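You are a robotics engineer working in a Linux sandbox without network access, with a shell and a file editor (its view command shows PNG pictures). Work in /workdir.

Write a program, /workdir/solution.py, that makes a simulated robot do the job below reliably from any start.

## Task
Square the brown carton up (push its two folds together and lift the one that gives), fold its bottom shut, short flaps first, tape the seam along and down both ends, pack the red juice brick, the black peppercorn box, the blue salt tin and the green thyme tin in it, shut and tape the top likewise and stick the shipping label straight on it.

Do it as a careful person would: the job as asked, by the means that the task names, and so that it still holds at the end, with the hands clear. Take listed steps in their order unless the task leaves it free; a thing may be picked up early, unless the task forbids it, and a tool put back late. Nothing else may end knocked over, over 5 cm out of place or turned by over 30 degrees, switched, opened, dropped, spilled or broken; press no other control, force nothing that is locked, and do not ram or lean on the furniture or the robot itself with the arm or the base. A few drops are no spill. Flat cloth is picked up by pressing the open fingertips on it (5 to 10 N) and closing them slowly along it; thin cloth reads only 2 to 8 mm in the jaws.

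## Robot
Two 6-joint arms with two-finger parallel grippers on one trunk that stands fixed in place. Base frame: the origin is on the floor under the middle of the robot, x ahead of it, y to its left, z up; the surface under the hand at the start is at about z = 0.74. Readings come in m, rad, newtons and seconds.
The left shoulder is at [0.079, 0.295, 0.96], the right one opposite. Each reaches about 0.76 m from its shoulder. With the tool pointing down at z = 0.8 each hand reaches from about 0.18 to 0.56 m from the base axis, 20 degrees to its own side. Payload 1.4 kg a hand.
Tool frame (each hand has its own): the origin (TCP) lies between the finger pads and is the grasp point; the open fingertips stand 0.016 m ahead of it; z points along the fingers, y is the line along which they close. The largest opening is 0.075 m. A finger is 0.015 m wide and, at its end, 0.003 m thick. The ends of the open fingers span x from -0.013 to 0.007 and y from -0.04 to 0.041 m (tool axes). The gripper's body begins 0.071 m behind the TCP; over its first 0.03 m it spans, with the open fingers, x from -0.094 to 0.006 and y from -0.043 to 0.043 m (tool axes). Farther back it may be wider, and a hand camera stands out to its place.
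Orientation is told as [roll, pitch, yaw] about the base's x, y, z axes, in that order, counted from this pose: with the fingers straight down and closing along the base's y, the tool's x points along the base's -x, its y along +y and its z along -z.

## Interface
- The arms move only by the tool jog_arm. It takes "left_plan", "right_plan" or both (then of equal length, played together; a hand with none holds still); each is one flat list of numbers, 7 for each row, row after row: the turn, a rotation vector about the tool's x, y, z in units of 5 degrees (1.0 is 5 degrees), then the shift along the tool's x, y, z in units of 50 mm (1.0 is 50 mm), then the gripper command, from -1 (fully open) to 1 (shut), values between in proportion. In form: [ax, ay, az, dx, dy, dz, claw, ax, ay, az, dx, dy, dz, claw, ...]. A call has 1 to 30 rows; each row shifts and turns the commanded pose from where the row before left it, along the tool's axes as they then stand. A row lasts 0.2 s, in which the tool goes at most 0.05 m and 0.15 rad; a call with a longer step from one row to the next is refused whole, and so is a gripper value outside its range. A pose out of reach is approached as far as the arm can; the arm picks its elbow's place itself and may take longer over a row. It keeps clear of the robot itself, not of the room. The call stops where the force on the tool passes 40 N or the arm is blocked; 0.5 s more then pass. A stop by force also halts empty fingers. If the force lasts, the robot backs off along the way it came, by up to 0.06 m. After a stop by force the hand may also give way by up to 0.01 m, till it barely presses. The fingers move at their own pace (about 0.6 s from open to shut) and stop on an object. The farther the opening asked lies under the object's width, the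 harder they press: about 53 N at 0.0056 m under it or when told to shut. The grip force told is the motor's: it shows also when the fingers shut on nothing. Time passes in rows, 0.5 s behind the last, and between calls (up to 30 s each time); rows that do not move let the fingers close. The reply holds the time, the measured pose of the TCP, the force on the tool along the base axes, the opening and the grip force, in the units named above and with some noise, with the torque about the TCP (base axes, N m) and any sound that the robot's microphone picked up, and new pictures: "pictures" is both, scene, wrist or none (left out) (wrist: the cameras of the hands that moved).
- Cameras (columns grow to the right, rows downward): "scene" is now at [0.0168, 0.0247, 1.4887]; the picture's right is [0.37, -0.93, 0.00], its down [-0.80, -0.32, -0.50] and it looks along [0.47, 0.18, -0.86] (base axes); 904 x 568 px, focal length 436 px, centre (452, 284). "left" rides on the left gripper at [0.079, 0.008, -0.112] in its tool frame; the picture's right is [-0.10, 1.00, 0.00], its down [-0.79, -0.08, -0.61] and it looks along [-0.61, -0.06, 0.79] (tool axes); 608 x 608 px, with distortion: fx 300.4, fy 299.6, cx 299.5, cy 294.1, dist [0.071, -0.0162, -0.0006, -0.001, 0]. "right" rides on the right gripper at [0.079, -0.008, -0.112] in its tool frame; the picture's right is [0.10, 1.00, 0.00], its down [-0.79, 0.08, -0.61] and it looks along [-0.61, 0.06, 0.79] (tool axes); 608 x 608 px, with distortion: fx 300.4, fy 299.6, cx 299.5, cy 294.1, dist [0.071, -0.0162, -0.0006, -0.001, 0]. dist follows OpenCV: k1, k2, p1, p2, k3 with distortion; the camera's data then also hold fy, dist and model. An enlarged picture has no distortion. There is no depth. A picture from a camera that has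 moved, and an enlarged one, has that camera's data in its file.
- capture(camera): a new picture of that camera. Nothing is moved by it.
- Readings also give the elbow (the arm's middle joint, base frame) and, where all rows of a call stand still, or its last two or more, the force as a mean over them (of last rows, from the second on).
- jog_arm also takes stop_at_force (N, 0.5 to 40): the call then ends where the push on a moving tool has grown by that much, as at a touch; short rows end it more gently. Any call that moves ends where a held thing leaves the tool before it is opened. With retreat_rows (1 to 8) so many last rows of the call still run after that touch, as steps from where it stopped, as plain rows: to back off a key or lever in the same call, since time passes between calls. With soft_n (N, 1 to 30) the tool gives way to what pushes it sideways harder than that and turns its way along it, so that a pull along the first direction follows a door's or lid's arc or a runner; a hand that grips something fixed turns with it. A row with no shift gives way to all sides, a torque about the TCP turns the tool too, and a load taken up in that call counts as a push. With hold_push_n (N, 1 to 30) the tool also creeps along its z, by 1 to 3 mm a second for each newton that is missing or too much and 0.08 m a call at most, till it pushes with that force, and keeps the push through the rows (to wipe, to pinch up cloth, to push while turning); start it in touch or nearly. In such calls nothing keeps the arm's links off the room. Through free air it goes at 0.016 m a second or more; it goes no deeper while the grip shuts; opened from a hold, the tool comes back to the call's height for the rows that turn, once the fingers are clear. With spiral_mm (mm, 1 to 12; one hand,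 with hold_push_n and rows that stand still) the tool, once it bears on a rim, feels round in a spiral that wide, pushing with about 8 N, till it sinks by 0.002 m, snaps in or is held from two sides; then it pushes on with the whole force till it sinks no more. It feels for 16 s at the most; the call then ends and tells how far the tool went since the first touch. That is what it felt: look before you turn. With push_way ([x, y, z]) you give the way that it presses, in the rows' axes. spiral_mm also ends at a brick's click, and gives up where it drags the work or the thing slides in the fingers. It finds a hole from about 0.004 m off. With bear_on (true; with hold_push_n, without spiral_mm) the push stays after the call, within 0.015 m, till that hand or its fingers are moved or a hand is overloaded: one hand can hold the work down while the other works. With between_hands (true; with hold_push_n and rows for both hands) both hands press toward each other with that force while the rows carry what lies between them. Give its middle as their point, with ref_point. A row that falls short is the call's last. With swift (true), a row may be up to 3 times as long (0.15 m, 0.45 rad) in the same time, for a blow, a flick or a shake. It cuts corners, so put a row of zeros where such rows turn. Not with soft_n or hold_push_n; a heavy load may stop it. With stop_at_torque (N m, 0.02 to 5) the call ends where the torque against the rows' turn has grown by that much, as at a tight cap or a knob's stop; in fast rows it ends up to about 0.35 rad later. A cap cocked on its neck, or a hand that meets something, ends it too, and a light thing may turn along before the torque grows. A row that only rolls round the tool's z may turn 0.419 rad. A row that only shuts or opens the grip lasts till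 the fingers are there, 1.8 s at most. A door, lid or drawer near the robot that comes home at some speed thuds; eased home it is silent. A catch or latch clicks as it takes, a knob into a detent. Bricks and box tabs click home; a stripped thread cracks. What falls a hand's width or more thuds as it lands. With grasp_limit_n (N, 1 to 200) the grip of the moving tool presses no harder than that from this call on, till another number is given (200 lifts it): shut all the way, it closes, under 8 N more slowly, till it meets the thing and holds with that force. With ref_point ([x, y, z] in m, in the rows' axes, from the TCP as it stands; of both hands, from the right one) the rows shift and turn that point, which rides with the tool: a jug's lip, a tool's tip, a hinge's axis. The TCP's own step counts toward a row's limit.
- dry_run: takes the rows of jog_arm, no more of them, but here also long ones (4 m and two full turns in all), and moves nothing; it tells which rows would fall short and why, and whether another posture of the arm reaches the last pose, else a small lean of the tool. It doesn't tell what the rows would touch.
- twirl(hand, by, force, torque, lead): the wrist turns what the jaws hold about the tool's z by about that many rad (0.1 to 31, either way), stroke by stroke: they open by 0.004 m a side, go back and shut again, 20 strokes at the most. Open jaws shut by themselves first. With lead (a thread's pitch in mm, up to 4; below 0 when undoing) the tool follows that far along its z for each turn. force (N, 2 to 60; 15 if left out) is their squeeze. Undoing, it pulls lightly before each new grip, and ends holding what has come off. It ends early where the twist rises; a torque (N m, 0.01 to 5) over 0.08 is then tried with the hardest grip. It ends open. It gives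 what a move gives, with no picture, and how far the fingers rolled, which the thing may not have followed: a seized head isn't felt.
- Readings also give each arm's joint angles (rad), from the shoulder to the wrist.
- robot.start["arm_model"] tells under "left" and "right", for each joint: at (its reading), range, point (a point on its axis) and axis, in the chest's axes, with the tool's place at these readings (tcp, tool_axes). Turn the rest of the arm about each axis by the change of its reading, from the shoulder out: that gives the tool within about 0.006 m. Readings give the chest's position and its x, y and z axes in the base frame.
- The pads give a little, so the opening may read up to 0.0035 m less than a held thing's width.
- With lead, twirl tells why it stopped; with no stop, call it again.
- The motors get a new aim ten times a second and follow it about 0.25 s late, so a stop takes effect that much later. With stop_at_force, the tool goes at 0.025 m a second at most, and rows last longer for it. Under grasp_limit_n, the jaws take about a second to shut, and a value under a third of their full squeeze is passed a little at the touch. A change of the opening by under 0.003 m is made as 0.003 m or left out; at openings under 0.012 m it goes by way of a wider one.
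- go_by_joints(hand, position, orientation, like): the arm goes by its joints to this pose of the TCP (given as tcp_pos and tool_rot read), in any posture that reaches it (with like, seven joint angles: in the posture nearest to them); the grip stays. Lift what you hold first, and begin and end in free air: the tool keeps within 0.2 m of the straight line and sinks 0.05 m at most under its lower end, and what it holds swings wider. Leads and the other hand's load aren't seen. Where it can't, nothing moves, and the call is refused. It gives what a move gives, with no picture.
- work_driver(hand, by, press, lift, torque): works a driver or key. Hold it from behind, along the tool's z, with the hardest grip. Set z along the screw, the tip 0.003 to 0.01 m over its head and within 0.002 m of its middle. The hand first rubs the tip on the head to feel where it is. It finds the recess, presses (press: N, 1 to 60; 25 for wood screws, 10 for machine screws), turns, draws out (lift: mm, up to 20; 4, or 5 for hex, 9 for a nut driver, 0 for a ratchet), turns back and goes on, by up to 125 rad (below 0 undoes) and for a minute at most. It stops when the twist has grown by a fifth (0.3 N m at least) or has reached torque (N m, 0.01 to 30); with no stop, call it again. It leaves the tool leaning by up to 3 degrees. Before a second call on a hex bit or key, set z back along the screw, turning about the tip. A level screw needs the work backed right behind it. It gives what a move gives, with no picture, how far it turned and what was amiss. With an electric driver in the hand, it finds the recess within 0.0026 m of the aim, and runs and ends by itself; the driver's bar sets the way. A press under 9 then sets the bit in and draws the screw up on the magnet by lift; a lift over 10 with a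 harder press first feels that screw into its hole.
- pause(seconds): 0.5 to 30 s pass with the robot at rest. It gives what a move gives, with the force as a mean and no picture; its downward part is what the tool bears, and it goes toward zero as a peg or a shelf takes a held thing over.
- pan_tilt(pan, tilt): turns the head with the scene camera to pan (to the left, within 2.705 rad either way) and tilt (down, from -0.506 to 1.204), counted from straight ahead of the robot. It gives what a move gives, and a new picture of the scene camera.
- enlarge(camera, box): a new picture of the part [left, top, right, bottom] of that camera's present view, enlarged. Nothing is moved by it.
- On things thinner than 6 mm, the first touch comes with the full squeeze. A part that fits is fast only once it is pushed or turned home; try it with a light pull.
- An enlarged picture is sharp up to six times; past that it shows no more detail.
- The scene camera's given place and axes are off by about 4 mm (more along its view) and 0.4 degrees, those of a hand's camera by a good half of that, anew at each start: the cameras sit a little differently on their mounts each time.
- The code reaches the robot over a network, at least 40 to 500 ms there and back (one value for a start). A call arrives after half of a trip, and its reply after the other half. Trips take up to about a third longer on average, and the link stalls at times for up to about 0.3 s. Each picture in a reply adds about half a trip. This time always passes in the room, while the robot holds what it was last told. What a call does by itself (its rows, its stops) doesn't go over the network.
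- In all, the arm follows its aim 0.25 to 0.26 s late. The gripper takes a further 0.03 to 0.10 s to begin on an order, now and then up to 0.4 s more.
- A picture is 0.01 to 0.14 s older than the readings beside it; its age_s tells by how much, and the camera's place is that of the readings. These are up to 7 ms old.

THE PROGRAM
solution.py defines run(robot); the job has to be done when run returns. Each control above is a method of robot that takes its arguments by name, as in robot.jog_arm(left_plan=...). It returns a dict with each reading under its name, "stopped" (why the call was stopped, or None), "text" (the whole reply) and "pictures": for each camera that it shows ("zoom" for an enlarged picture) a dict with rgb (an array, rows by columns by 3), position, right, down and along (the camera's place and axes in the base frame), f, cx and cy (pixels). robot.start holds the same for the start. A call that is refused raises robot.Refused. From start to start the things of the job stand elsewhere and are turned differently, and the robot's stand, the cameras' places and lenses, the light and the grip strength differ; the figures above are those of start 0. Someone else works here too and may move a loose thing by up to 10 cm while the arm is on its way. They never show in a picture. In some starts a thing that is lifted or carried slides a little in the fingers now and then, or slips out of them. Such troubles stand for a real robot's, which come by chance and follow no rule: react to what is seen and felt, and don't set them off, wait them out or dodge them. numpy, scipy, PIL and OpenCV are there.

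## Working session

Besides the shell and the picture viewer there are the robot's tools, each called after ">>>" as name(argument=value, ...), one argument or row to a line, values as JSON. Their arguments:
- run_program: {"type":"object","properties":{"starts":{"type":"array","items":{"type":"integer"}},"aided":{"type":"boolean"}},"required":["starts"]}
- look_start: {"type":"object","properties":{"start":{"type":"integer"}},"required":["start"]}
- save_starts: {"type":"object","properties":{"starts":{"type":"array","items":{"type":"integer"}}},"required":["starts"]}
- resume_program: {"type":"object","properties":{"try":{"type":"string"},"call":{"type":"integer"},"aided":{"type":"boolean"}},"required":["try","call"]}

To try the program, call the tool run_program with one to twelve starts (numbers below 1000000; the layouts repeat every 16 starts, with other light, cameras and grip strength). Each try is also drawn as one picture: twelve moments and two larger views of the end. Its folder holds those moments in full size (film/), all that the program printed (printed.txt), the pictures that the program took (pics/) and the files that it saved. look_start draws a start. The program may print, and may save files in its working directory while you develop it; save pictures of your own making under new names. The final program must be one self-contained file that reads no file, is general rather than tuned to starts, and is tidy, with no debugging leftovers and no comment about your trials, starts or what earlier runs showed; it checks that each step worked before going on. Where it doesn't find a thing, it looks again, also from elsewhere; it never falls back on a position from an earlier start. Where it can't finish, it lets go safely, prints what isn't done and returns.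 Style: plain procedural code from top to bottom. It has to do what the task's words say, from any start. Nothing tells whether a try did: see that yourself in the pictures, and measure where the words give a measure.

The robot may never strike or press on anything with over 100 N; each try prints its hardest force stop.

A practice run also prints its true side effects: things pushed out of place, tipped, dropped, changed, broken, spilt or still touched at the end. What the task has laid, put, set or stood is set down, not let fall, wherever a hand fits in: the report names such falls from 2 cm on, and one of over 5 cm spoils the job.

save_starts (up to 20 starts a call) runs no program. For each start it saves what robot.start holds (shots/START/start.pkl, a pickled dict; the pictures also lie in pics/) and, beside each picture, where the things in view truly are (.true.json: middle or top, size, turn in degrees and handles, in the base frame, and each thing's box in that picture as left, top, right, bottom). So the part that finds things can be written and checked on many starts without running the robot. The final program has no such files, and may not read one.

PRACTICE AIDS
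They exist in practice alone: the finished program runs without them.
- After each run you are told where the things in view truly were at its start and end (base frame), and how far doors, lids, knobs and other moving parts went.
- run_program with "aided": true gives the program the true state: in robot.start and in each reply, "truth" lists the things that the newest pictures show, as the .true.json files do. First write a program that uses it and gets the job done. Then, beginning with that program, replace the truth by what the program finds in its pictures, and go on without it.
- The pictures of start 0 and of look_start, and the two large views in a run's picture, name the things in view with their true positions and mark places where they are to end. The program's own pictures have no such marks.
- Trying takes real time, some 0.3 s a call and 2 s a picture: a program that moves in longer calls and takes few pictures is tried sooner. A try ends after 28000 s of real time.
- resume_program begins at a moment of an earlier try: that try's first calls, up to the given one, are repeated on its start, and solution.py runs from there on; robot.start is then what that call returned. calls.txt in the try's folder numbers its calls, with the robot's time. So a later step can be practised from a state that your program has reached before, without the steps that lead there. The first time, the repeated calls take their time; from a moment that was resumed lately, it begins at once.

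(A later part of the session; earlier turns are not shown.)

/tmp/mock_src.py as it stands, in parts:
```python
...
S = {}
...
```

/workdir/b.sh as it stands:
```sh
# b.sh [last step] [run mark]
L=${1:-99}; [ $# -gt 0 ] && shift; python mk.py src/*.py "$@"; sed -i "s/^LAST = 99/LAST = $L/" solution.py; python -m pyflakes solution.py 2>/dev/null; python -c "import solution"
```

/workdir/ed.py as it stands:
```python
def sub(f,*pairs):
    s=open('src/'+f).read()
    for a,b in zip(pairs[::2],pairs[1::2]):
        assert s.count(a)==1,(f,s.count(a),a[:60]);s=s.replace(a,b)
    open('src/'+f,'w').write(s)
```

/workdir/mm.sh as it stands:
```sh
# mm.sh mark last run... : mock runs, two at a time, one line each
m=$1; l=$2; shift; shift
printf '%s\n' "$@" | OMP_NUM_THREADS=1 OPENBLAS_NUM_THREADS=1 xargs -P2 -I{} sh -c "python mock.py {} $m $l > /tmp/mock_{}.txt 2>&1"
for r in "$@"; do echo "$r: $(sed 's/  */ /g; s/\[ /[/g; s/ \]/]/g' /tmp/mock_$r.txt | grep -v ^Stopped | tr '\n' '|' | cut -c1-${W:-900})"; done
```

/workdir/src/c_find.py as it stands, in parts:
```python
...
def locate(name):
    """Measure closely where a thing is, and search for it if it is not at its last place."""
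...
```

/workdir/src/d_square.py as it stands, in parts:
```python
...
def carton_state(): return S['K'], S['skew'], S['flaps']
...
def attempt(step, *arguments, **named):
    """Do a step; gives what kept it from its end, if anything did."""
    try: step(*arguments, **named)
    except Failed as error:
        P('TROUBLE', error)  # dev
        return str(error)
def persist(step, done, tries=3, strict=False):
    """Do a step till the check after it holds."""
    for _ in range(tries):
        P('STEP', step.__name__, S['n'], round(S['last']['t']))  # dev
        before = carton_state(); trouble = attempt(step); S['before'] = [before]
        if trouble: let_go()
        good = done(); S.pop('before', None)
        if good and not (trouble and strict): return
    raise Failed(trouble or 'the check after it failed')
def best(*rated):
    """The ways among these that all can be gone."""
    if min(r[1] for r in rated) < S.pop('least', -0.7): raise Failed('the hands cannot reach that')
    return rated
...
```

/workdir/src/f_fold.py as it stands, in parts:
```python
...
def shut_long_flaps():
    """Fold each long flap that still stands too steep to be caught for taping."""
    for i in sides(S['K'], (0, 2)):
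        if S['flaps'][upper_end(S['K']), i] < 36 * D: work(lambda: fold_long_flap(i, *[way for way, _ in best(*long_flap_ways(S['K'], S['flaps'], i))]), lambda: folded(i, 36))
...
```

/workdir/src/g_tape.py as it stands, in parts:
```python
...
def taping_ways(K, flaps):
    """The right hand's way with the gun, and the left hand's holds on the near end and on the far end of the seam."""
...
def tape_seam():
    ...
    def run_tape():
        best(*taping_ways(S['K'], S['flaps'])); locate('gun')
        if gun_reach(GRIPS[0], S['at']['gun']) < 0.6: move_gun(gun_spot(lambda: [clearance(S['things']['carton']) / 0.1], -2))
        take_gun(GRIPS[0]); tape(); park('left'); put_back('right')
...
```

View /workdir/runs/101_start42/film.png

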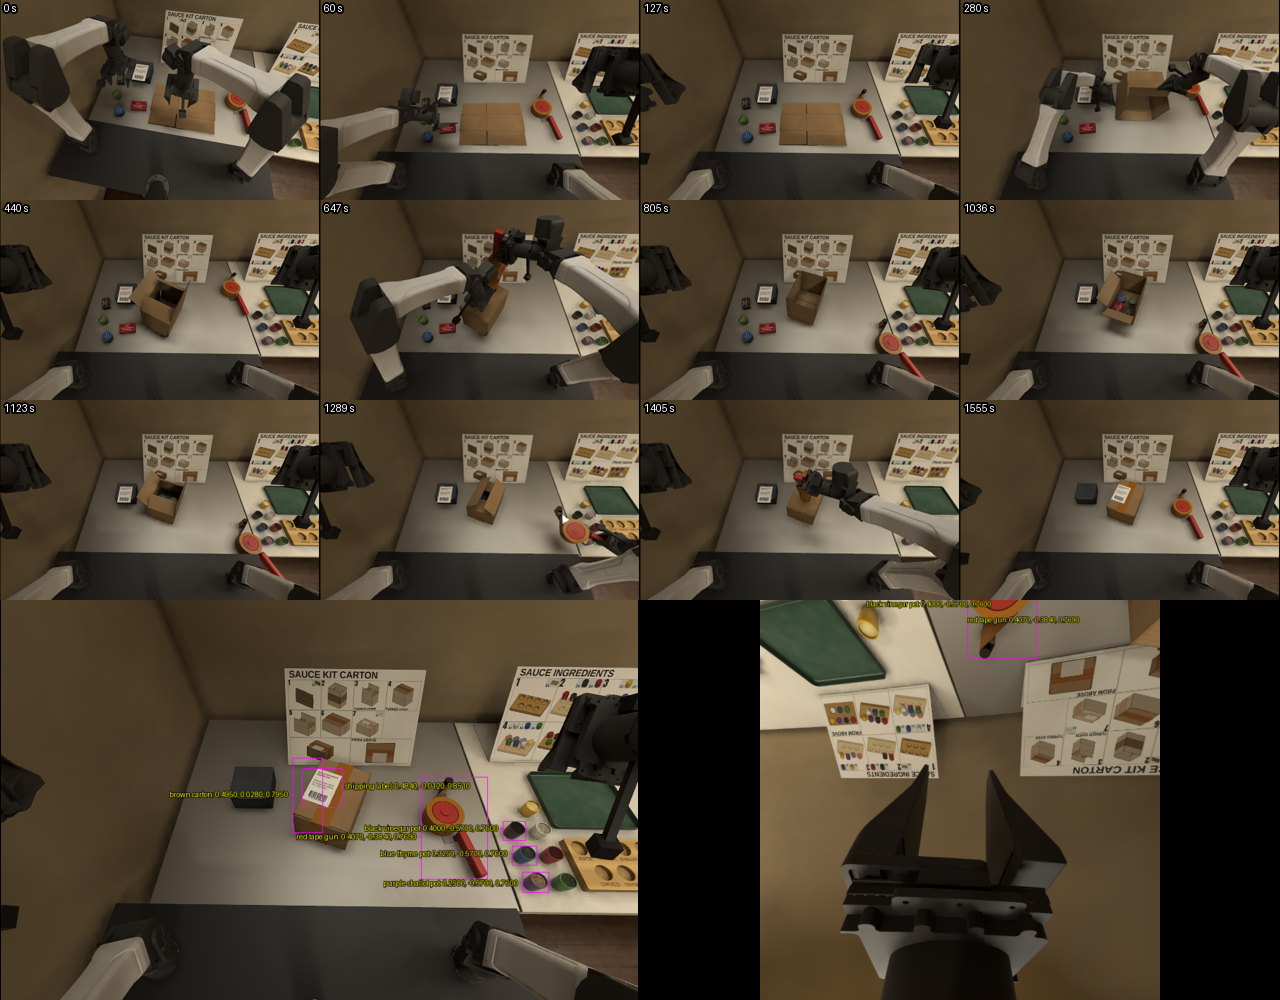

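```bash
cd /workdir && cat > e1.py <<'EOF'
from ed import sub
sub('d_square.py', "before = carton_state(); trouble = attempt(step); S['before'] = [before]", "before = carton_state(); trouble = attempt(step); S['before'] = [before]; S.pop('least', None)")
sub('g_tape.py', "        best(*taping_ways(S['K'], S['flaps'])); locate('gun')", "        shut_long_flaps(); best(*taping_ways(S['K'], S['flaps'])); locate('gun')")
EOF
python e1.py && sh b.sh && sh mm.sh s1 99 091_start17 091_start21; tail -3 /tmp/mock_*.txt | cut -c1-200
```

```text
091_start17:  opening [0.48 -0.055] 8 1 []| gun spot [0.612 -0.417] -2 0.6 ready -72.5| opening spot [0.48 -0.055] 8 1| move left [0.42 -0.045 0.868] 160 1.0| low crease [0.4]| low crease [0.4]| gun spot [0.324 -0.303] -55 0.94 ready 1.0| tip [0.43 0.02] 1| move left [0.435 -0.025 0.795] 155 0.9| item black peppercorn box [0.452 0.229] [0.336 0.408] (32, 0.5, 0)| low put_in [0.3, 0.0]| low take_item [0.3]|DONE [137s]|
091_start21:  item red juice brick [0.267 0.156] [0.476 0.357] (0, 0.5, 0)| item blue salt tin [0.406 0.142] [0.301 0.281] (0, 0.5, 0)| opening [0.46 -0.08] 8 1 []| gun spot [0.202 -0.477] 23 0.6 ready 1.0| opening spot [0.46 -0.08] 8 0.6| move left [0.42 -0.045 0.868] 165 1.0| low crease [0.4]| low crease [0.4]| low tip_over [3.2, 0.4, 1.0]| tip [0.43 0.] 0.3925011045983858| move right [0.435 -0.045 0.795] 160 0.49| low crease [0.4]|DONE [139s]|tail: option used in invalid context -- 3
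```

>>> run_program(
  starts=[48,49,51,52,53,54,55,58,59,60,61,62],
  aided=true,
)

```text
start 48: the program ran to its end; ended at 1200 s after 743 calls; force stops 0; side effects: none; picture: runs/102_start48/film.png
truly, at the start (base frame, m): brown carton middle [0.449, -0.025, 0.742], turned -124.0 degrees; red juice brick middle [0.367, 0.168, 0.758], turned -97.0 degrees; brown carton inside top [0.41, 0.001, 0.818], turned -124.0 degrees; black peppercorn box middle [0.488, 0.368, 0.755], turned 29.0 degrees; blue salt tin middle [0.378, 0.344, 0.76], turned 135.0 degrees; green thyme tin middle [0.45, 0.18, 0.759], turned -50.0 degrees; shipping label middle [0.592, 0.208, 0.815], turned -95.0 degrees; brown carton back bottom flap middle [0.289, -0.098, 0.751], turned to 0.0 degrees (shut 90.0, open 0.0); brown carton right bottom flap middle [0.276, -0.125, 0.744], turned to -0.0 degrees (shut 90.0, open 0.0); brown carton left bottom flap middle [0.394, 0.049, 0.748], turned to 0.0 degrees (shut 90.0, open 0.0); brown carton front bottom flap middle [0.373, 0.026, 0.742], turned to 0.0 degrees (shut 90.0, open 0.0); brown carton back wall middle [0.365, -0.149, 0.751], turned to 178.0 degrees (shut 90.0, open 0.0); brown carton left wall middle [0.466, 0.0, 0.748], turned to 2.0 degrees (shut 90.0, open 0.0); brown carton back top flap middle [0.441, -0.2, 0.751], turned to 0.0 degrees (shut 90.0, open 0.0); label feeder middle [0.618, 0.206, 0.777], turned -95.0 degrees; brown carton front top flap middle [0.525, -0.076, 0.742], turned to 0.0 degrees (shut 90.0, open 0.0)
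truly, at the end (base frame, m): brown carton middle [0.457, 0.029, 0.795], turned -20.0 degrees; red juice brick middle [0.446, -0.014, 0.765], turned -22.0 degrees; brown carton inside top [0.431, -0.043, 0.748], turned -20.0 degrees; black peppercorn box middle [0.379, -0.056, 0.762], turned -23.0 degrees; blue salt tin middle [0.363, 0.335, 0.76], turned 134.0 degrees; green thyme tin middle [0.45, 0.18, 0.759], turned -50.0 degrees; shipping label middle [0.592, 0.208, 0.815], turned -95.0 degrees; brown carton back top flap middle [0.405, -0.115, 0.886], turned to 1.1 degrees (shut 90.0, open 0.0); red tape gun middle [0.263, -0.478, 0.769], turned 18.0 degrees; brown carton front top flap middle [0.466, 0.055, 0.875], turned to -45.6 degrees (shut 90.0, open 0.0); brown carton left top flap middle [0.3, 0.004, 0.865], turned to -56.6 degrees (shut 90.0, open 0.0); purple shallot pot middle [0.3, -0.57, 0.76], turned 90.0 degrees; blue thyme pot middle [0.375, -0.57, 0.76], turned 90.0 degrees
truly, parts that move: brown carton back bottom flap turns from 90 (shut) to 0 (open) degrees: 0 at the start, -88 to 90.3 on the way, 90 at the end; brown carton right bottom flap turns from 90 (shut) to 0 (open) degrees: -0 at the start, -0 to 96.2 on the way, 89.7 at the end; brown carton left bottom flap turns from 90 (shut) to 0 (open) degrees: 0 at the start, 0 to 106.2 on the way, 89.7 at the end; brown carton front bottom flap turns from 90 (shut) to 0 (open) degrees: 0 at the start, -1.7 to 90.3 on the way, 90 at the end; brown carton back wall turns from 90 (shut) to 0 (open) degrees: 178 at the start, 45 to 178 on the way, 90.2 at the end; brown carton left wall turns from 90 (shut) to 0 (open) degrees: 2 at the start, 2 to 135 on the way, 89.8 at the end; brown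 carton back top flap turns from 90 (shut) to 0 (open) degrees: 0 at the start, -1.8 to 5.6 on the way, 1.1 at the end; brown carton front top flap turns from 90 (shut) to 0 (open) degrees: 0 at the start, -95.2 to 3 on the way, -45.6 at the end
Stopped, as the blue salt tin does not get to the bottom. Not done: packing, folding the top, taping the top, sticking the label on, putting the gun back.

start 49: the program ran to its end; ended at 921 s after 590 calls; force stops 0; side effects: none; picture: runs/102_start49/film.png
truly, at the start (base frame, m): brown carton middle [0.413, 0.04, 0.742], turned -105.0 degrees; red juice brick middle [0.348, 0.387, 0.758], turned 56.0 degrees; brown carton inside top [0.368, 0.053, 0.818], turned -105.0 degrees; black peppercorn box middle [0.453, 0.229, 0.755], turned -18.0 degrees; blue salt tin middle [0.536, 0.399, 0.76], turned -25.0 degrees; green thyme tin middle [0.343, 0.261, 0.759], turned 39.0 degrees; shipping label middle [0.557, 0.246, 0.815], turned -96.0 degrees; brown carton back bottom flap middle [0.286, -0.081, 0.751], turned to 0.0 degrees (shut 90.0, open 0.0); brown carton front bottom flap middle [0.325, 0.064, 0.742], turned to 0.0 degrees (shut 90.0, open 0.0); brown carton back wall middle [0.375, -0.104, 0.751], turned to 178.0 degrees (shut 90.0, open 0.0); brown carton left bottom flap middle [0.337, 0.092, 0.748], turned to 0.0 degrees (shut 90.0, open 0.0); brown carton left wall middle [0.421, 0.07, 0.748], turned to 2.0 degrees (shut 90.0, open 0.0); brown carton back top flap middle [0.463, -0.128, 0.751], turned to 0.0 degrees (shut 90.0, open 0.0); brown carton front top flap middle [0.502, 0.017, 0.742], turned to 0.0 degrees (shut 90.0, open 0.0); brown carton left top flap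 middle [0.506, 0.047, 0.748], turned to 0.0 degrees (shut 90.0, open 0.0); label feeder middle [0.583, 0.244, 0.777], turned -96.0 degrees
truly, at the end (base frame, m): brown carton middle [0.312, -0.181, 0.869], turned -55.0 degrees; red juice brick middle [0.348, 0.387, 0.758], turned 56.0 degrees; brown carton inside top [0.374, -0.137, 0.916], turned -55.0 degrees; black peppercorn box middle [0.453, 0.229, 0.755], turned -18.0 degrees; blue salt tin middle [0.536, 0.399, 0.76], turned -25.0 degrees; green thyme tin middle [0.343, 0.261, 0.759], turned 39.0 degrees; shipping label middle [0.557, 0.246, 0.815], turned -96.0 degrees; brown carton right bottom flap middle [0.416, -0.194, 0.918], turned to 89.9 degrees (shut 90.0, open 0.0); brown carton front bottom flap middle [0.343, -0.159, 0.922], turned to 90.2 degrees (shut 90.0, open 0.0); brown carton right wall middle [0.437, -0.225, 0.869], turned to 88.8 degrees (shut 90.0, open 0.0); brown carton back bottom flap middle [0.408, -0.117, 0.922], turned to 90.2 degrees (shut 90.0, open 0.0); brown carton left bottom flap middle [0.335, -0.083, 0.918], turned to 89.9 degrees (shut 90.0, open 0.0); red tape gun middle [0.302, -0.432, 0.769], turned 29.0 degrees; brown carton back wall middle [0.439, -0.095, 0.869], turned to 91.2 degrees (shut 90.0, open 0.0); purple shallot pot middle [0.3, -0.52, 0.76], turned 90.0 degrees; brown carton front top flap middle [0.312, -0.181, 0.778], turned to 1.4 degrees (shut 90.0, open 0.0)
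truly, parts that move: brown carton back bottom flap turns from 90 (shut) to 0 (open) degrees: 0 at the start, -88.1 to 90.3 on the way, 90.2 at the end; brown carton front bottom flap turns from 90 (shut) to 0 (open) degrees: 0 at the start, -1.5 to 90.3 on the way, 90.2 at the end; brown carton back wall turns from 90 (shut) to 0 (open) degrees: 178 at the start, 45 to 178 on the way, 91.2 at the end; brown carton left bottom flap turns from 90 (shut) to 0 (open) degrees: 0 at the start, -0.1 to 102 on the way, 89.9 at the end; brown carton left wall turns from 90 (shut) to 0 (open) degrees: 2 at the start, 2 to 135 on the way, 88.8 at the end; brown carton back top flap turns from 90 (shut) to 0 (open) degrees: 0 at the start, -2.7 to 1.8 on the way, -0.5 at the end; brown carton front top flap turns from 90 (shut) to 0 (open) degrees: 0 at the start, 0 to 3.2 on the way, 1.4 at the end; brown carton left top flap turns from 90 (shut) to 0 (open) degrees: 0 at the start, -0.1 to 0 on the way, -0 at the end
Stopped, as the hands cannot reach that. Not done: turning the carton over, packing, folding the top, taping the top, sticking the label on, putting the gun back.

start 51: the program ran to its end; ended at 1170 s after 693 calls; force stops 0; side effects: kc pepper was dropped, not set down; black peppercorn box was let fall 9 cm into its place; picture: runs/102_start51/film.png
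truly, at the start (base frame, m): brown carton middle [0.394, -0.03, 0.742], turned 7.0 degrees; red juice brick middle [0.422, 0.218, 0.758], turned 29.0 degrees; brown carton inside top [0.399, -0.077, 0.818], turned 7.0 degrees; black peppercorn box middle [0.312, 0.229, 0.755], turned -145.0 degrees; blue salt tin middle [0.491, 0.33, 0.76], turned -139.0 degrees; green thyme tin middle [0.337, 0.319, 0.759], turned -91.0 degrees; shipping label middle [0.535, 0.189, 0.815], turned -89.0 degrees; brown carton left wall middle [0.364, -0.034, 0.748], turned to 2.0 degrees (shut 90.0, open 0.0); brown carton left bottom flap middle [0.374, -0.121, 0.748], turned to 0.0 degrees (shut 90.0, open 0.0); brown carton front bottom flap middle [0.404, -0.121, 0.742], turned to 0.0 degrees (shut 90.0, open 0.0); brown carton left top flap middle [0.354, 0.053, 0.748], turned to 0.0 degrees (shut 90.0, open 0.0); brown carton front top flap middle [0.383, 0.06, 0.742], turned to 0.0 degrees (shut 90.0, open 0.0); label feeder middle [0.561, 0.189, 0.777], turned -89.0 degrees; brown carton back top flap middle [0.532, 0.078, 0.751], turned to 0.0 degrees (shut 90.0, open 0.0); brown carton back wall middle [0.543, -0.013, 0.751], turned to 178.0 degrees (shut 90.0, open 0.0); brown carton back bottom flap middle [0.553, -0.104, 0.751], turned to 0.0 degrees (shut 90.0, open 0.0)
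truly, at the end (base frame, m): brown carton middle [0.407, -0.118, 0.795], turned 154.0 degrees; red juice brick middle [0.403, 0.001, 0.765], turned -57.0 degrees; brown carton inside top [0.44, -0.049, 0.748], turned 154.0 degrees; black peppercorn box middle [0.376, 0.232, 0.755], turned -177.0 degrees; blue salt tin middle [0.491, 0.33, 0.76], turned -139.0 degrees; green thyme tin middle [0.337, 0.319, 0.759], turned -91.0 degrees; shipping label middle [0.535, 0.189, 0.815], turned -89.0 degrees; brown carton front top flap middle [0.407, -0.119, 0.886], turned to -0.7 degrees (shut 90.0, open 0.0); red tape gun middle [0.247, -0.47, 0.769], turned 15.0 degrees; purple shallot pot middle [0.3, -0.57, 0.76], turned 90.0 degrees
truly, parts that move: brown carton left wall turns from 90 (shut) to 0 (open) degrees: 2 at the start, 2 to 135 on the way, 88.3 at the end; brown carton left bottom flap turns from 90 (shut) to 0 (open) degrees: 0 at the start, 0 to 96.9 on the way, 89.7 at the end; brown carton front bottom flap turns from 90 (shut) to 0 (open) degrees: 0 at the start, -3.2 to 90.3 on the way, 90 at the end; brown carton left top flap turns from 90 (shut) to 0 (open) degrees: 0 at the start, -4.3 to 0.4 on the way, -1.1 at the end; brown carton front top flap turns from 90 (shut) to 0 (open) degrees: 0 at the start, -5.2 to 2.9 on the way, -0.7 at the end; brown carton back top flap turns from 90 (shut) to 0 (open) degrees: 0 at the start, -88.2 to 4 on the way, -43.7 at the end; brown carton back wall turns from 90 (shut) to 0 (open) degrees: 178 at the start, 45 to 178 on the way, 91.7 at the end; brown carton back bottom flap turns from 90 (shut) to 0 (open) degrees: 0 at the start, -86.9 to 90.3 on the way, 90 at the end
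Stopped, as the black peppercorn box does not get to the bottom. Not done: packing, folding the top, taping the top, sticking the label on, putting the gun back.

start 52: the program ran to its end; ended at 1626 s after 919 calls; force stops 1, the hardest at 40 N; side effects: none; picture: runs/102_start52/film.png
truly, at the start (base frame, m): brown carton middle [0.459, 0.058, 0.742], turned -111.0 degrees; red juice brick middle [0.337, 0.388, 0.758], turned 155.0 degrees; brown carton inside top [0.415, 0.075, 0.818], turned -111.0 degrees; black peppercorn box middle [0.408, 0.307, 0.755], turned 179.0 degrees; blue salt tin middle [0.515, 0.23, 0.76], turned -92.0 degrees; green thyme tin middle [0.543, 0.374, 0.759], turned 81.0 degrees; shipping label middle [0.619, 0.225, 0.815], turned -108.0 degrees; brown carton back bottom flap middle [0.32, -0.049, 0.751], turned to 0.0 degrees (shut 90.0, open 0.0); brown carton back wall middle [0.406, -0.082, 0.751], turned to 178.0 degrees (shut 90.0, open 0.0); brown carton front bottom flap middle [0.374, 0.091, 0.742], turned to 0.0 degrees (shut 90.0, open 0.0); brown carton left bottom flap middle [0.389, 0.118, 0.748], turned to 0.0 degrees (shut 90.0, open 0.0); brown carton left wall middle [0.47, 0.086, 0.748], turned to 2.0 degrees (shut 90.0, open 0.0); brown carton back top flap middle [0.491, -0.114, 0.751], turned to 0.0 degrees (shut 90.0, open 0.0); brown carton front top flap middle [0.545, 0.026, 0.742], turned to 0.0 degrees (shut 90.0, open 0.0); brown carton left top flap middle [0.552, 0.055, 0.748], turned to 0.0 degrees (shut 90.0, open 0.0); label feeder middle [0.644, 0.217, 0.777], turned -108.0 degrees
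truly, at the end (base frame, m): brown carton middle [0.493, 0.034, 0.795], turned -32.0 degrees; black peppercorn box middle [0.395, -0.041, 0.762], turned 147.0 degrees; green thyme tin middle [0.455, -0.072, 0.765], turned 50.0 degrees; shipping label middle [0.483, -0.015, 0.85], turned -122.0 degrees; purple shallot pot middle [0.35, -0.52, 0.76], turned 90.0 degrees; blue thyme pot middle [0.425, -0.52, 0.76], turned 90.0 degrees; red tape gun middle [0.476, -0.295, 0.769], turned 13.0 degrees; brown carton back top flap middle [0.438, -0.068, 0.848], turned to 90.2 degrees (shut 90.0, open 0.0); green chives pot middle [0.35, -0.595, 0.76], turned 90.0 degrees
truly, parts that move: brown carton back bottom flap turns from 90 (shut) to 0 (open) degrees: 0 at the start, -87.6 to 90.3 on the way, 90 at the end; brown carton back wall turns from 90 (shut) to 0 (open) degrees: 178 at the start, 45 to 178 on the way, 92.5 at the end; brown carton front bottom flap turns from 90 (shut) to 0 (open) degrees: 0 at the start, -5.9 to 90.3 on the way, 90 at the end; brown carton left bottom flap turns from 90 (shut) to 0 (open) degrees: 0 at the start, 0 to 105.5 on the way, 89.7 at the end; brown carton left wall turns from 90 (shut) to 0 (open) degrees: 2 at the start, 2 to 135 on the way, 87.5 at the end; brown carton back top flap turns from 90 (shut) to 0 (open) degrees: 0 at the start, -5.6 to 90.3 on the way, 90.2 at the end; brown carton front top flap turns from 90 (shut) to 0 (open) degrees: 0 at the start, -88.3 to 90.3 on the way, 90.2 at the end; brown carton left top flap turns from 90 (shut) to 0 (open) degrees: 0 at the start, -109.9 to 103.6 on the way, 89.9 at the end

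start 53: the program ran to its end; ended at 1697 s after 959 calls; force stops 0; side effects: none; picture: runs/102_start53/film.png
truly, at the start (base frame, m): brown carton middle [0.355, 0.0, 0.742], turned -90.0 degrees; red juice brick middle [0.269, 0.156, 0.758], turned -179.0 degrees; brown carton inside top [0.308, 0.0, 0.818], turned -90.0 degrees; black peppercorn box middle [0.411, 0.278, 0.755], turned 103.0 degrees; blue salt tin middle [0.408, 0.142, 0.76], turned 12.0 degrees; green thyme tin middle [0.258, 0.366, 0.759], turned -17.0 degrees; shipping label middle [0.5, 0.2, 0.815], turned -90.0 degrees; brown carton left bottom flap middle [0.268, 0.03, 0.748], turned to 0.0 degrees (shut 90.0, open 0.0); brown carton front bottom flap middle [0.264, 0.0, 0.742], turned to 0.0 degrees (shut 90.0, open 0.0); brown carton left wall middle [0.355, 0.03, 0.748], turned to 2.0 degrees (shut 90.0, open 0.0); brown carton back bottom flap middle [0.264, -0.15, 0.751], turned to 0.0 degrees (shut 90.0, open 0.0); brown carton back wall middle [0.355, -0.15, 0.751], turned to 178.0 degrees (shut 90.0, open 0.0); brown carton left top flap middle [0.442, 0.03, 0.748], turned to 0.0 degrees (shut 90.0, open 0.0); brown carton front top flap middle [0.446, 0.0, 0.742], turned to 0.0 degrees (shut 90.0, open 0.0); brown carton back top flap middle [0.446, -0.15, 0.751], turned to 0.0 degrees (shut 90.0, open 0.0); label feeder middle [0.526, 0.2, 0.777], turned -90.0 degrees
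truly, at the end (base frame, m): brown carton middle [0.406, -0.109, 0.795], turned 153.0 degrees; green thyme tin middle [0.439, -0.079, 0.765], turned -128.0 degrees; shipping label middle [0.463, -0.018, 0.85], turned -116.0 degrees; red tape gun middle [0.398, -0.383, 0.769], turned 10.0 degrees; blue thyme pot middle [0.325, -0.57, 0.76], turned 90.0 degrees; purple shallot pot middle [0.25, -0.57, 0.76], turned 90.0 degrees; brown carton front top flap middle [0.423, -0.075, 0.848], turned to 90.2 degrees (shut 90.0, open 0.0)
truly, parts that move: brown carton left bottom flap turns from 90 (shut) to 0 (open) degrees: 0 at the start, -0.4 to 107 on the way, 89.7 at the end; brown carton front bottom flap turns from 90 (shut) to 0 (open) degrees: 0 at the start, -1.7 to 90.3 on the way, 90 at the end; brown carton left wall turns from 90 (shut) to 0 (open) degrees: 2 at the start, 2 to 135 on the way, 88.5 at the end; brown carton back bottom flap turns from 90 (shut) to 0 (open) degrees: 0 at the start, -87.4 to 90.3 on the way, 90 at the end; brown carton back wall turns from 90 (shut) to 0 (open) degrees: 178 at the start, 45 to 178 on the way, 91.5 at the end; brown carton left top flap turns from 90 (shut) to 0 (open) degrees: 0 at the start, -5.1 to 91 on the way, 89.9 at the end; brown carton front top flap turns from 90 (shut) to 0 (open) degrees: 0 at the start, -1.1 to 90.3 on the way, 90.2 at the end; brown carton back top flap turns from 90 (shut) to 0 (open) degrees: 0 at the start, -96.5 to 90.3 on the way, 90.2 at the end

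start 54: the program ran to its end; ended at 1886 s after 1034 calls; force stops 0; side effects: none; picture: runs/102_start54/film.png
truly, at the start (base frame, m): brown carton middle [0.505, 0.1, 0.742], turned -90.0 degrees; red juice brick middle [0.398, 0.269, 0.758], turned 2.0 degrees; brown carton inside top [0.458, 0.1, 0.818], turned -90.0 degrees; black peppercorn box middle [0.41, 0.37, 0.755], turned 0.0 degrees; blue salt tin middle [0.594, 0.443, 0.76], turned -133.0 degrees; green thyme tin middle [0.488, 0.39, 0.759], turned -179.0 degrees; shipping label middle [0.65, 0.3, 0.815], turned -90.0 degrees; brown carton back bottom flap middle [0.414, -0.05, 0.751], turned to 0.0 degrees (shut 90.0, open 0.0); brown carton right bottom flap middle [0.418, -0.08, 0.744], turned to -0.0 degrees (shut 90.0, open 0.0); brown carton front bottom flap middle [0.414, 0.1, 0.742], turned to 0.0 degrees (shut 90.0, open 0.0); brown carton left bottom flap middle [0.418, 0.13, 0.748], turned to 0.0 degrees (shut 90.0, open 0.0); brown carton back wall middle [0.505, -0.05, 0.751], turned to 178.0 degrees (shut 90.0, open 0.0); brown carton left wall middle [0.505, 0.13, 0.748], turned to 2.0 degrees (shut 90.0, open 0.0); brown carton back top flap middle [0.596, -0.05, 0.751], turned to 0.0 degrees (shut 90.0, open 0.0); brown carton front top flap middle [0.596, 0.1, 0.742], turned to 0.0 degrees (shut 90.0, open 0.0); brown carton left top flap middle [0.592, 0.13, 0.748], turned to 0.0 degrees (shut 90.0, open 0.0)
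truly, at the end (base frame, m): brown carton middle [0.465, 0.047, 0.795], turned -21.0 degrees; green thyme tin middle [0.446, -0.06, 0.765], turned 171.0 degrees; shipping label middle [0.65, 0.3, 0.815], turned -90.0 degrees; purple shallot pot middle [0.4, -0.47, 0.76], turned 90.0 degrees; blue thyme pot middle [0.475, -0.47, 0.76], turned 90.0 degrees; green chives pot middle [0.4, -0.545, 0.76], turned 90.0 degrees
truly, parts that move: brown carton back bottom flap turns from 90 (shut) to 0 (open) degrees: 0 at the start, -87.4 to 90.3 on the way, 90 at the end; brown carton right bottom flap turns from 90 (shut) to 0 (open) degrees: -0 at the start, -0 to 96.6 on the way, 89.7 at the end; brown carton front bottom flap turns from 90 (shut) to 0 (open) degrees: 0 at the start, -2.7 to 90.3 on the way, 90 at the end; brown carton left bottom flap turns from 90 (shut) to 0 (open) degrees: 0 at the start, -0.3 to 106.2 on the way, 89.7 at the end; brown carton back wall turns from 90 (shut) to 0 (open) degrees: 178 at the start, 45 to 178 on the way, 92.6 at the end; brown carton left wall turns from 90 (shut) to 0 (open) degrees: 2 at the start, 2 to 135 on the way, 87.4 at the end; brown carton back top flap turns from 90 (shut) to 0 (open) degrees: 0 at the start, -4.2 to 90.3 on the way, 90.2 at the end; brown carton front top flap turns from 90 (shut) to 0 (open) degrees: 0 at the start, -98 to 90.3 on the way, 90.3 at the end
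Stopped, as the check after it failed. Not done: taping the top, sticking the label on, putting the gun back.

start 55: the program ran to its end; ended at 1169 s after 698 calls; force stops 1, the hardest at 45 N; side effects: none; picture: runs/102_start55/film.png
truly, at the start (base frame, m): brown carton middle [0.391, -0.005, 0.742], turned -87.0 degrees; red juice brick middle [0.307, 0.318, 0.758], turned 68.0 degrees; brown carton inside top [0.344, -0.008, 0.818], turned -87.0 degrees; black peppercorn box middle [0.524, 0.302, 0.755], turned 74.0 degrees; blue salt tin middle [0.318, 0.199, 0.76], turned 167.0 degrees; green thyme tin middle [0.189, 0.181, 0.759], turned -144.0 degrees; shipping label middle [0.549, 0.15, 0.815], turned -92.0 degrees; brown carton left bottom flap middle [0.302, 0.02, 0.748], turned to 0.0 degrees (shut 90.0, open 0.0); brown carton front bottom flap middle [0.3, -0.01, 0.742], turned to 0.0 degrees (shut 90.0, open 0.0); brown carton left wall middle [0.39, 0.025, 0.748], turned to 2.0 degrees (shut 90.0, open 0.0); brown carton back bottom flap middle [0.307, -0.16, 0.751], turned to 0.0 degrees (shut 90.0, open 0.0); brown carton back wall middle [0.398, -0.155, 0.751], turned to 178.0 degrees (shut 90.0, open 0.0); brown carton left top flap middle [0.477, 0.029, 0.748], turned to 0.0 degrees (shut 90.0, open 0.0); brown carton front top flap middle [0.482, -0.001, 0.742], turned to 0.0 degrees (shut 90.0, open 0.0); brown carton back top flap middle [0.489, -0.151, 0.751], turned to 0.0 degrees (shut 90.0, open 0.0); label feeder middle [0.575, 0.149, 0.777], turned -92.0 degrees
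truly, at the end (base frame, m): brown carton middle [0.482, -0.092, 0.849], turned 69.0 degrees; red juice brick middle [0.307, 0.318, 0.758], turned 68.0 degrees; brown carton inside top [0.465, -0.004, 0.849], turned 69.0 degrees; black peppercorn box middle [0.524, 0.302, 0.755], turned 74.0 degrees; blue salt tin middle [0.318, 0.199, 0.76], turned 167.0 degrees; green thyme tin middle [0.4, 0.354, 0.759], turned 86.0 degrees; shipping label middle [0.549, 0.15, 0.815], turned -92.0 degrees; red tape gun middle [0.201, -0.479, 0.769], turned 24.0 degrees; blue thyme pot middle [0.325, -0.57, 0.76], turned 90.0 degrees; purple shallot pot middle [0.25, -0.57, 0.76], turned 90.0 degrees
truly, parts that move: brown carton left bottom flap turns from 90 (shut) to 0 (open) degrees: 0 at the start, 0 to 100.6 on the way, 89.8 at the end; brown carton front bottom flap turns from 90 (shut) to 0 (open) degrees: 0 at the start, -2.7 to 90.3 on the way, 90.1 at the end; brown carton left wall turns from 90 (shut) to 0 (open) degrees: 2 at the start, 2 to 135 on the way, 89.9 at the end; brown carton back bottom flap turns from 90 (shut) to 0 (open) degrees: 0 at the start, -89.3 to 90.3 on the way, 90.1 at the end; brown carton back wall turns from 90 (shut) to 0 (open) degrees: 178 at the start, 45 to 178 on the way, 90.1 at the end; brown carton left top flap turns from 90 (shut) to 0 (open) degrees: 0 at the start, -0.9 to 1 on the way, 1 at the end; brown carton front top flap turns from 90 (shut) to 0 (open) degrees: 0 at the start, -0.3 to 5.7 on the way, 4.7 at the end; brown carton back top flap turns from 90 (shut) to 0 (open) degrees: 0 at the start, -2 to 3.2 on the way, 1.5 at the end
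Stopped, as the carton cannot be made out. Not done: turning the carton over, packing, folding the top, taping the top, sticking the label on, putting the gun back.

start 58: the program ran to its end; ended at 2035 s after 1157 calls; force stops 1, the hardest at 42 N; side effects: none; picture: runs/102_start58/film.png
truly, at the start (base frame, m): brown carton middle [0.355, 0.0, 0.742], turned -90.0 degrees; red juice brick middle [0.311, 0.171, 0.758], turned 97.0 degrees; brown carton inside top [0.308, 0.0, 0.818], turned -90.0 degrees; black peppercorn box middle [0.47, 0.322, 0.755], turned 13.0 degrees; blue salt tin middle [0.259, 0.268, 0.76], turned -166.0 degrees; green thyme tin middle [0.357, 0.312, 0.759], turned 159.0 degrees; shipping label middle [0.5, 0.2, 0.815], turned -90.0 degrees; brown carton left bottom flap middle [0.268, 0.03, 0.748], turned to 0.0 degrees (shut 90.0, open 0.0); brown carton front bottom flap middle [0.264, 0.0, 0.742], turned to 0.0 degrees (shut 90.0, open 0.0); brown carton left wall middle [0.355, 0.03, 0.748], turned to 2.0 degrees (shut 90.0, open 0.0); brown carton back bottom flap middle [0.264, -0.15, 0.751], turned to 0.0 degrees (shut 90.0, open 0.0); brown carton back wall middle [0.355, -0.15, 0.751], turned to 178.0 degrees (shut 90.0, open 0.0); brown carton left top flap middle [0.442, 0.03, 0.748], turned to 0.0 degrees (shut 90.0, open 0.0); brown carton front top flap middle [0.446, 0.0, 0.742], turned to 0.0 degrees (shut 90.0, open 0.0); brown carton back top flap middle [0.446, -0.15, 0.751], turned to 0.0 degrees (shut 90.0, open 0.0); label feeder middle [0.526, 0.2, 0.777], turned -90.0 degrees
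truly, at the end (base frame, m): brown carton middle [0.413, -0.114, 0.795], turned 159.0 degrees; green thyme tin middle [0.445, -0.078, 0.765], turned 141.0 degrees; shipping label middle [0.5, 0.2, 0.815], turned -90.0 degrees; red tape gun middle [0.194, -0.492, 0.769], turned 25.0 degrees; blue thyme pot middle [0.325, -0.57, 0.76], turned 90.0 degrees; purple shallot pot middle [0.25, -0.57, 0.76], turned 90.0 degrees; brown carton front top flap middle [0.427, -0.078, 0.848], turned to 90.3 degrees (shut 90.0, open 0.0); black vinegar pot middle [0.4, -0.57, 0.76], turned 90.0 degrees
truly, parts that move: brown carton left bottom flap turns from 90 (shut) to 0 (open) degrees: 0 at the start, 0 to 99.7 on the way, 89.7 at the end; brown carton front bottom flap turns from 90 (shut) to 0 (open) degrees: 0 at the start, -2.2 to 90.3 on the way, 90 at the end; brown carton left wall turns from 90 (shut) to 0 (open) degrees: 2 at the start, 2 to 135 on the way, 87.4 at the end; brown carton back bottom flap turns from 90 (shut) to 0 (open) degrees: 0 at the start, -90.1 to 90.3 on the way, 90 at the end; brown carton back wall turns from 90 (shut) to 0 (open) degrees: 178 at the start, 45 to 178 on the way, 92.6 at the end; brown carton left top flap turns from 90 (shut) to 0 (open) degrees: 0 at the start, -6 to 91.7 on the way, 90 at the end; brown carton front top flap turns from 90 (shut) to 0 (open) degrees: 0 at the start, 0 to 90.3 on the way, 90.3 at the end; brown carton back top flap turns from 90 (shut) to 0 (open) degrees: 0 at the start, -93.4 to 90.3 on the way, 90.3 at the end
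Stopped, as the check after it failed. Not done: taping the top, sticking the label on, putting the gun back.

start 59: the program ran to its end; ended at 1422 s after 715 calls; force stops 0; side effects: none; picture: runs/102_start59/film.png
truly, at the start (base frame, m): brown carton middle [0.405, 0.05, 0.742], turned -90.0 degrees; red juice brick middle [0.497, 0.362, 0.758], turned -11.0 degrees; brown carton inside top [0.358, 0.05, 0.818], turned -90.0 degrees; black peppercorn box middle [0.27, 0.383, 0.755], turned 103.0 degrees; blue salt tin middle [0.415, 0.213, 0.76], turned -22.0 degrees; green thyme tin middle [0.334, 0.237, 0.759], turned -35.0 degrees; shipping label middle [0.55, 0.25, 0.815], turned -90.0 degrees; brown carton front bottom flap middle [0.314, 0.05, 0.742], turned to 0.0 degrees (shut 90.0, open 0.0); brown carton left bottom flap middle [0.318, 0.08, 0.748], turned to 0.0 degrees (shut 90.0, open 0.0); brown carton back bottom flap middle [0.314, -0.1, 0.751], turned to 0.0 degrees (shut 90.0, open 0.0); brown carton left wall middle [0.405, 0.08, 0.748], turned to 2.0 degrees (shut 90.0, open 0.0); brown carton back wall middle [0.405, -0.1, 0.751], turned to 178.0 degrees (shut 90.0, open 0.0); brown carton left top flap middle [0.492, 0.08, 0.748], turned to 0.0 degrees (shut 90.0, open 0.0); brown carton front top flap middle [0.496, 0.05, 0.742], turned to 0.0 degrees (shut 90.0, open 0.0); brown carton back top flap middle [0.496, -0.1, 0.751], turned to 0.0 degrees (shut 90.0, open 0.0); label feeder middle [0.576, 0.25, 0.777], turned -90.0 degrees
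truly, at the end (base frame, m): brown carton middle [0.406, -0.115, 0.795], turned 156.0 degrees; red juice brick middle [0.396, 0.006, 0.765], turned -21.0 degrees; brown carton inside top [0.438, -0.045, 0.748], turned 156.0 degrees; black peppercorn box middle [0.373, -0.054, 0.762], turned -23.0 degrees; blue salt tin middle [0.466, -0.02, 0.766], turned -54.0 degrees; green thyme tin middle [0.44, -0.081, 0.765], turned -46.0 degrees; shipping label middle [0.55, 0.25, 0.815], turned -90.0 degrees; brown carton front top flap middle [0.407, -0.111, 0.886], turned to 5.5 degrees (shut 90.0, open 0.0); red tape gun middle [0.351, -0.38, 0.769], turned 26.0 degrees; purple shallot pot middle [0.3, -0.52, 0.76], turned 90.0 degrees; blue thyme pot middle [0.375, -0.52, 0.76], turned 90.0 degrees; black vinegar pot middle [0.45, -0.52, 0.76], turned 90.0 degrees; green chives pot middle [0.3, -0.595, 0.76], turned 90.0 degrees
truly, parts that move: brown carton front bottom flap turns from 90 (shut) to 0 (open) degrees: 0 at the start, -2.1 to 90.3 on the way, 90 at the end; brown carton left bottom flap turns from 90 (shut) to 0 (open) degrees: 0 at the start, -0.4 to 101.8 on the way, 89.7 at the end; brown carton back bottom flap turns from 90 (shut) to 0 (open) degrees: 0 at the start, -87.1 to 90.3 on the way, 90 at the end; brown carton left wall turns from 90 (shut) to 0 (open) degrees: 2 at the start, 2 to 135 on the way, 89.9 at the end; brown carton back wall turns from 90 (shut) to 0 (open) degrees: 178 at the start, 45 to 178 on the way, 90.1 at the end; brown carton left top flap turns from 90 (shut) to 0 (open) degrees: 0 at the start, -5.3 to 2.5 on the way, 1.4 at the end; brown carton front top flap turns from 90 (shut) to 0 (open) degrees: 0 at the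 start, 0 to 6.8 on the way, 5.5 at the end; brown carton back top flap turns from 90 (shut) to 0 (open) degrees: 0 at the start, -94.4 to 3.6 on the way, -46.9 at the end
Stopped, as the flap is not in the hand. Not done: folding the top, taping the top, sticking the label on, putting the gun back.

start 60: the program ran to its end; ended at 1842 s after 1170 calls; force stops 0; side effects: none; picture: runs/102_start60/film.png
truly, at the start (base frame, m): red juice brick middle [0.296, 0.224, 0.758], turned -56.0 degrees; brown carton inside top [0.408, 0.065, 0.818], turned -108.0 degrees; black peppercorn box middle [0.304, 0.352, 0.755], turned -86.0 degrees; blue salt tin middle [0.446, 0.219, 0.76], turned 30.0 degrees; green thyme tin middle [0.404, 0.384, 0.759], turned -115.0 degrees; shipping label middle [0.531, 0.364, 0.815], turned -115.0 degrees; brown carton back bottom flap middle [0.318, -0.063, 0.751], turned to 0.0 degrees (shut 90.0, open 0.0); brown carton right bottom flap middle [0.312, -0.093, 0.744], turned to -0.0 degrees (shut 90.0, open 0.0); brown carton back wall middle [0.405, -0.092, 0.751], turned to 178.0 degrees (shut 90.0, open 0.0); brown carton front bottom flap middle [0.366, 0.079, 0.742], turned to 0.0 degrees (shut 90.0, open 0.0); brown carton left bottom flap middle [0.379, 0.106, 0.748], turned to 0.0 degrees (shut 90.0, open 0.0); brown carton left wall middle [0.462, 0.079, 0.748], turned to 2.0 degrees (shut 90.0, open 0.0); brown carton back top flap middle [0.492, -0.121, 0.751], turned to 0.0 degrees (shut 90.0, open 0.0); brown carton front top flap middle [0.539, 0.021, 0.742], turned to 0.0 degrees (shut 90.0, open 0.0); brown carton left top flap middle [0.545, 0.051, 0.748], turned to 0.0 degrees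 (shut 90.0, open 0.0); label feeder middle [0.554, 0.353, 0.777], turned -115.0 degrees
truly, at the end (base frame, m): brown carton middle [0.407, -0.114, 0.795], turned 154.0 degrees; green thyme tin middle [0.44, -0.079, 0.765], turned -135.0 degrees; shipping label middle [0.531, 0.364, 0.815], turned -115.0 degrees; red tape gun middle [0.349, -0.356, 0.769], turned 34.0 degrees; purple shallot pot middle [0.3, -0.52, 0.76], turned 90.0 degrees; blue thyme pot middle [0.375, -0.52, 0.76], turned 90.0 degrees; black vinegar pot middle [0.45, -0.52, 0.76], turned 90.0 degrees; brown carton front top flap middle [0.424, -0.08, 0.848], turned to 90.2 degrees (shut 90.0, open 0.0); green chives pot middle [0.3, -0.595, 0.76], turned 90.0 degrees
truly, parts that move: brown carton back bottom flap turns from 90 (shut) to 0 (open) degrees: 0 at the start, -87.3 to 90.3 on the way, 90 at the end; brown carton right bottom flap turns from 90 (shut) to 0 (open) degrees: -0 at the start, -0 to 98.7 on the way, 89.7 at the end; brown carton back wall turns from 90 (shut) to 0 (open) degrees: 178 at the start, 45 to 178 on the way, 92.6 at the end; brown carton front bottom flap turns from 90 (shut) to 0 (open) degrees: 0 at the start, -7.2 to 90.3 on the way, 90 at the end; brown carton left bottom flap turns from 90 (shut) to 0 (open) degrees: 0 at the start, -0.1 to 104.6 on the way, 89.7 at the end; brown carton left wall turns from 90 (shut) to 0 (open) degrees: 2 at the start, 2 to 135 on the way, 87.4 at the end; brown carton back top flap turns from 90 (shut) to 0 (open) degrees: 0 at the start, -87.7 to 90.3 on the way, 90.2 at the end; brown carton front top flap turns from 90 (shut) to 0 (open) degrees: 0 at the start, -1.3 to 90.3 on the way, 90.2 at the end
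Stopped, as the check after it failed. Not done: taping the top, sticking the label on, putting the gun back.

start 61: the program ran to its end; ended at 1721 s after 1137 calls; force stops 1, the hardest at 40 N; side effects: none; picture: runs/102_start61/film.png
truly, at the start (base frame, m): brown carton middle [0.393, -0.04, 0.742], turned -73.0 degrees; red juice brick middle [0.337, 0.263, 0.758], turned -95.0 degrees; brown carton inside top [0.348, -0.054, 0.818], turned -73.0 degrees; black peppercorn box middle [0.447, 0.246, 0.755], turned -175.0 degrees; blue salt tin middle [0.377, 0.166, 0.76], turned 11.0 degrees; green thyme tin middle [0.439, 0.327, 0.759], turned -46.0 degrees; shipping label middle [0.55, 0.195, 0.815], turned -100.0 degrees; brown carton left bottom flap middle [0.301, -0.036, 0.748], turned to 0.0 degrees (shut 90.0, open 0.0); brown carton front bottom flap middle [0.306, -0.066, 0.742], turned to 0.0 degrees (shut 90.0, open 0.0); brown carton left wall middle [0.385, -0.011, 0.748], turned to 2.0 degrees (shut 90.0, open 0.0); brown carton back bottom flap middle [0.349, -0.21, 0.751], turned to 0.0 degrees (shut 90.0, open 0.0); brown carton left top flap middle [0.469, 0.013, 0.748], turned to 0.0 degrees (shut 90.0, open 0.0); brown carton back wall middle [0.436, -0.184, 0.751], turned to 178.0 degrees (shut 90.0, open 0.0); brown carton front top flap middle [0.481, -0.014, 0.742], turned to 0.0 degrees (shut 90.0, open 0.0); label feeder middle [0.576, 0.19, 0.777], turned -100.0 degrees; brown carton back top flap middle [0.524, -0.158, 0.751], turned to 0.0 degrees (shut 90.0, open 0.0)
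truly, at the end (base frame, m): brown carton middle [0.412, -0.117, 0.795], turned 157.0 degrees; green thyme tin middle [0.445, -0.08, 0.765], turned -67.0 degrees; shipping label middle [0.55, 0.195, 0.815], turned -100.0 degrees; red tape gun middle [0.263, -0.471, 0.769], turned 21.0 degrees; purple shallot pot middle [0.3, -0.57, 0.76], turned 90.0 degrees; brown carton front top flap middle [0.427, -0.082, 0.848], turned to 90.3 degrees (shut 90.0, open 0.0); blue thyme pot middle [0.375, -0.57, 0.76], turned 90.0 degrees
truly, parts that move: brown carton left bottom flap turns from 90 (shut) to 0 (open) degrees: 0 at the start, 0 to 99.9 on the way, 89.7 at the end; brown carton front bottom flap turns from 90 (shut) to 0 (open) degrees: 0 at the start, -2.4 to 90.3 on the way, 90 at the end; brown carton left wall turns from 90 (shut) to 0 (open) degrees: 2 at the start, 2 to 135 on the way, 87.4 at the end; brown carton back bottom flap turns from 90 (shut) to 0 (open) degrees: 0 at the start, -87.1 to 90.3 on the way, 90 at the end; brown carton left top flap turns from 90 (shut) to 0 (open) degrees: 0 at the start, -5.1 to 93 on the way, 89.9 at the end; brown carton back wall turns from 90 (shut) to 0 (open) degrees: 178 at the start, 45 to 178 on the way, 92.6 at the end; brown carton front top flap turns from 90 (shut) to 0 (open) degrees: 0 at the start, -0.5 to 90.3 on the way, 90.3 at the end; brown carton back top flap turns from 90 (shut) to 0 (open) degrees: 0 at the start, -93 to 90.3 on the way, 90.2 at the end
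Stopped, as the check after it failed. Not done: taping the top, sticking the label on, putting the gun back.

start 62: the program ran to its end; ended at 1730 s after 996 calls; force stops 0; side effects: none; picture: runs/102_start62/film.png
truly, at the start (base frame, m): brown carton middle [0.507, 0.003, 0.742], turned -91.0 degrees; red juice brick middle [0.378, 0.316, 0.758], turned 0.0 degrees; brown carton inside top [0.46, 0.004, 0.818], turned -91.0 degrees; black peppercorn box middle [0.57, 0.316, 0.755], turned -2.0 degrees; blue salt tin middle [0.445, 0.172, 0.76], turned -84.0 degrees; green thyme tin middle [0.563, 0.22, 0.759], turned -60.0 degrees; shipping label middle [0.651, 0.18, 0.815], turned -87.0 degrees; brown carton back bottom flap middle [0.414, -0.145, 0.751], turned to 0.0 degrees (shut 90.0, open 0.0); brown carton front bottom flap middle [0.416, 0.005, 0.742], turned to 0.0 degrees (shut 90.0, open 0.0); brown carton left bottom flap middle [0.42, 0.035, 0.748], turned to 0.0 degrees (shut 90.0, open 0.0); brown carton right bottom flap middle [0.418, -0.176, 0.744], turned to -0.0 degrees (shut 90.0, open 0.0); brown carton back wall middle [0.506, -0.146, 0.751], turned to 178.0 degrees (shut 90.0, open 0.0); brown carton left wall middle [0.508, 0.034, 0.748], turned to 2.0 degrees (shut 90.0, open 0.0); brown carton left top flap middle [0.595, 0.033, 0.748], turned to 0.0 degrees (shut 90.0, open 0.0); brown carton back top flap middle [0.597, -0.147, 0.751], turned to 0.0 degrees (shut 90.0, open 0.0); brown carton front top flap middle [0.599, 0.002, 0.742], turned to 0.0 degrees (shut 90.0, open 0.0)
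truly, at the end (base frame, m): brown carton middle [0.458, 0.029, 0.795], turned -20.0 degrees; green thyme tin middle [0.439, -0.082, 0.765], turned -60.0 degrees; shipping label middle [0.457, -0.02, 0.85], turned -109.0 degrees; brown carton back top flap middle [0.425, -0.082, 0.848], turned to 90.2 degrees (shut 90.0, open 0.0); brown carton back wall middle [0.412, -0.118, 0.795], turned to 92.6 degrees (shut 90.0, open 0.0); purple shallot pot middle [0.4, -0.57, 0.76], turned 90.0 degrees
truly, parts that move: brown carton back bottom flap turns from 90 (shut) to 0 (open) degrees: 0 at the start, -87.6 to 90.3 on the way, 90 at the end; brown carton front bottom flap turns from 90 (shut) to 0 (open) degrees: 0 at the start, -1.6 to 90.3 on the way, 90 at the end; brown carton left bottom flap turns from 90 (shut) to 0 (open) degrees: 0 at the start, -0.5 to 106.9 on the way, 89.7 at the end; brown carton right bottom flap turns from 90 (shut) to 0 (open) degrees: -0 at the start, -0.1 to 96.3 on the way, 89.7 at the end; brown carton back wall turns from 90 (shut) to 0 (open) degrees: 178 at the start, 45 to 178 on the way, 92.6 at the end; brown carton left wall turns from 90 (shut) to 0 (open) degrees: 2 at the start, 2 to 135 on the way, 87.4 at the end; brown carton left top flap turns from 90 (shut) to 0 (open) degrees: 0 at the start, -113.6 to 107.4 on the way, 89.9 at the end; brown carton back top flap turns from 90 (shut) to 0 (open) degrees: 0 at the start, -2.8 to 90.3 on the way, 90.2 at the end
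```

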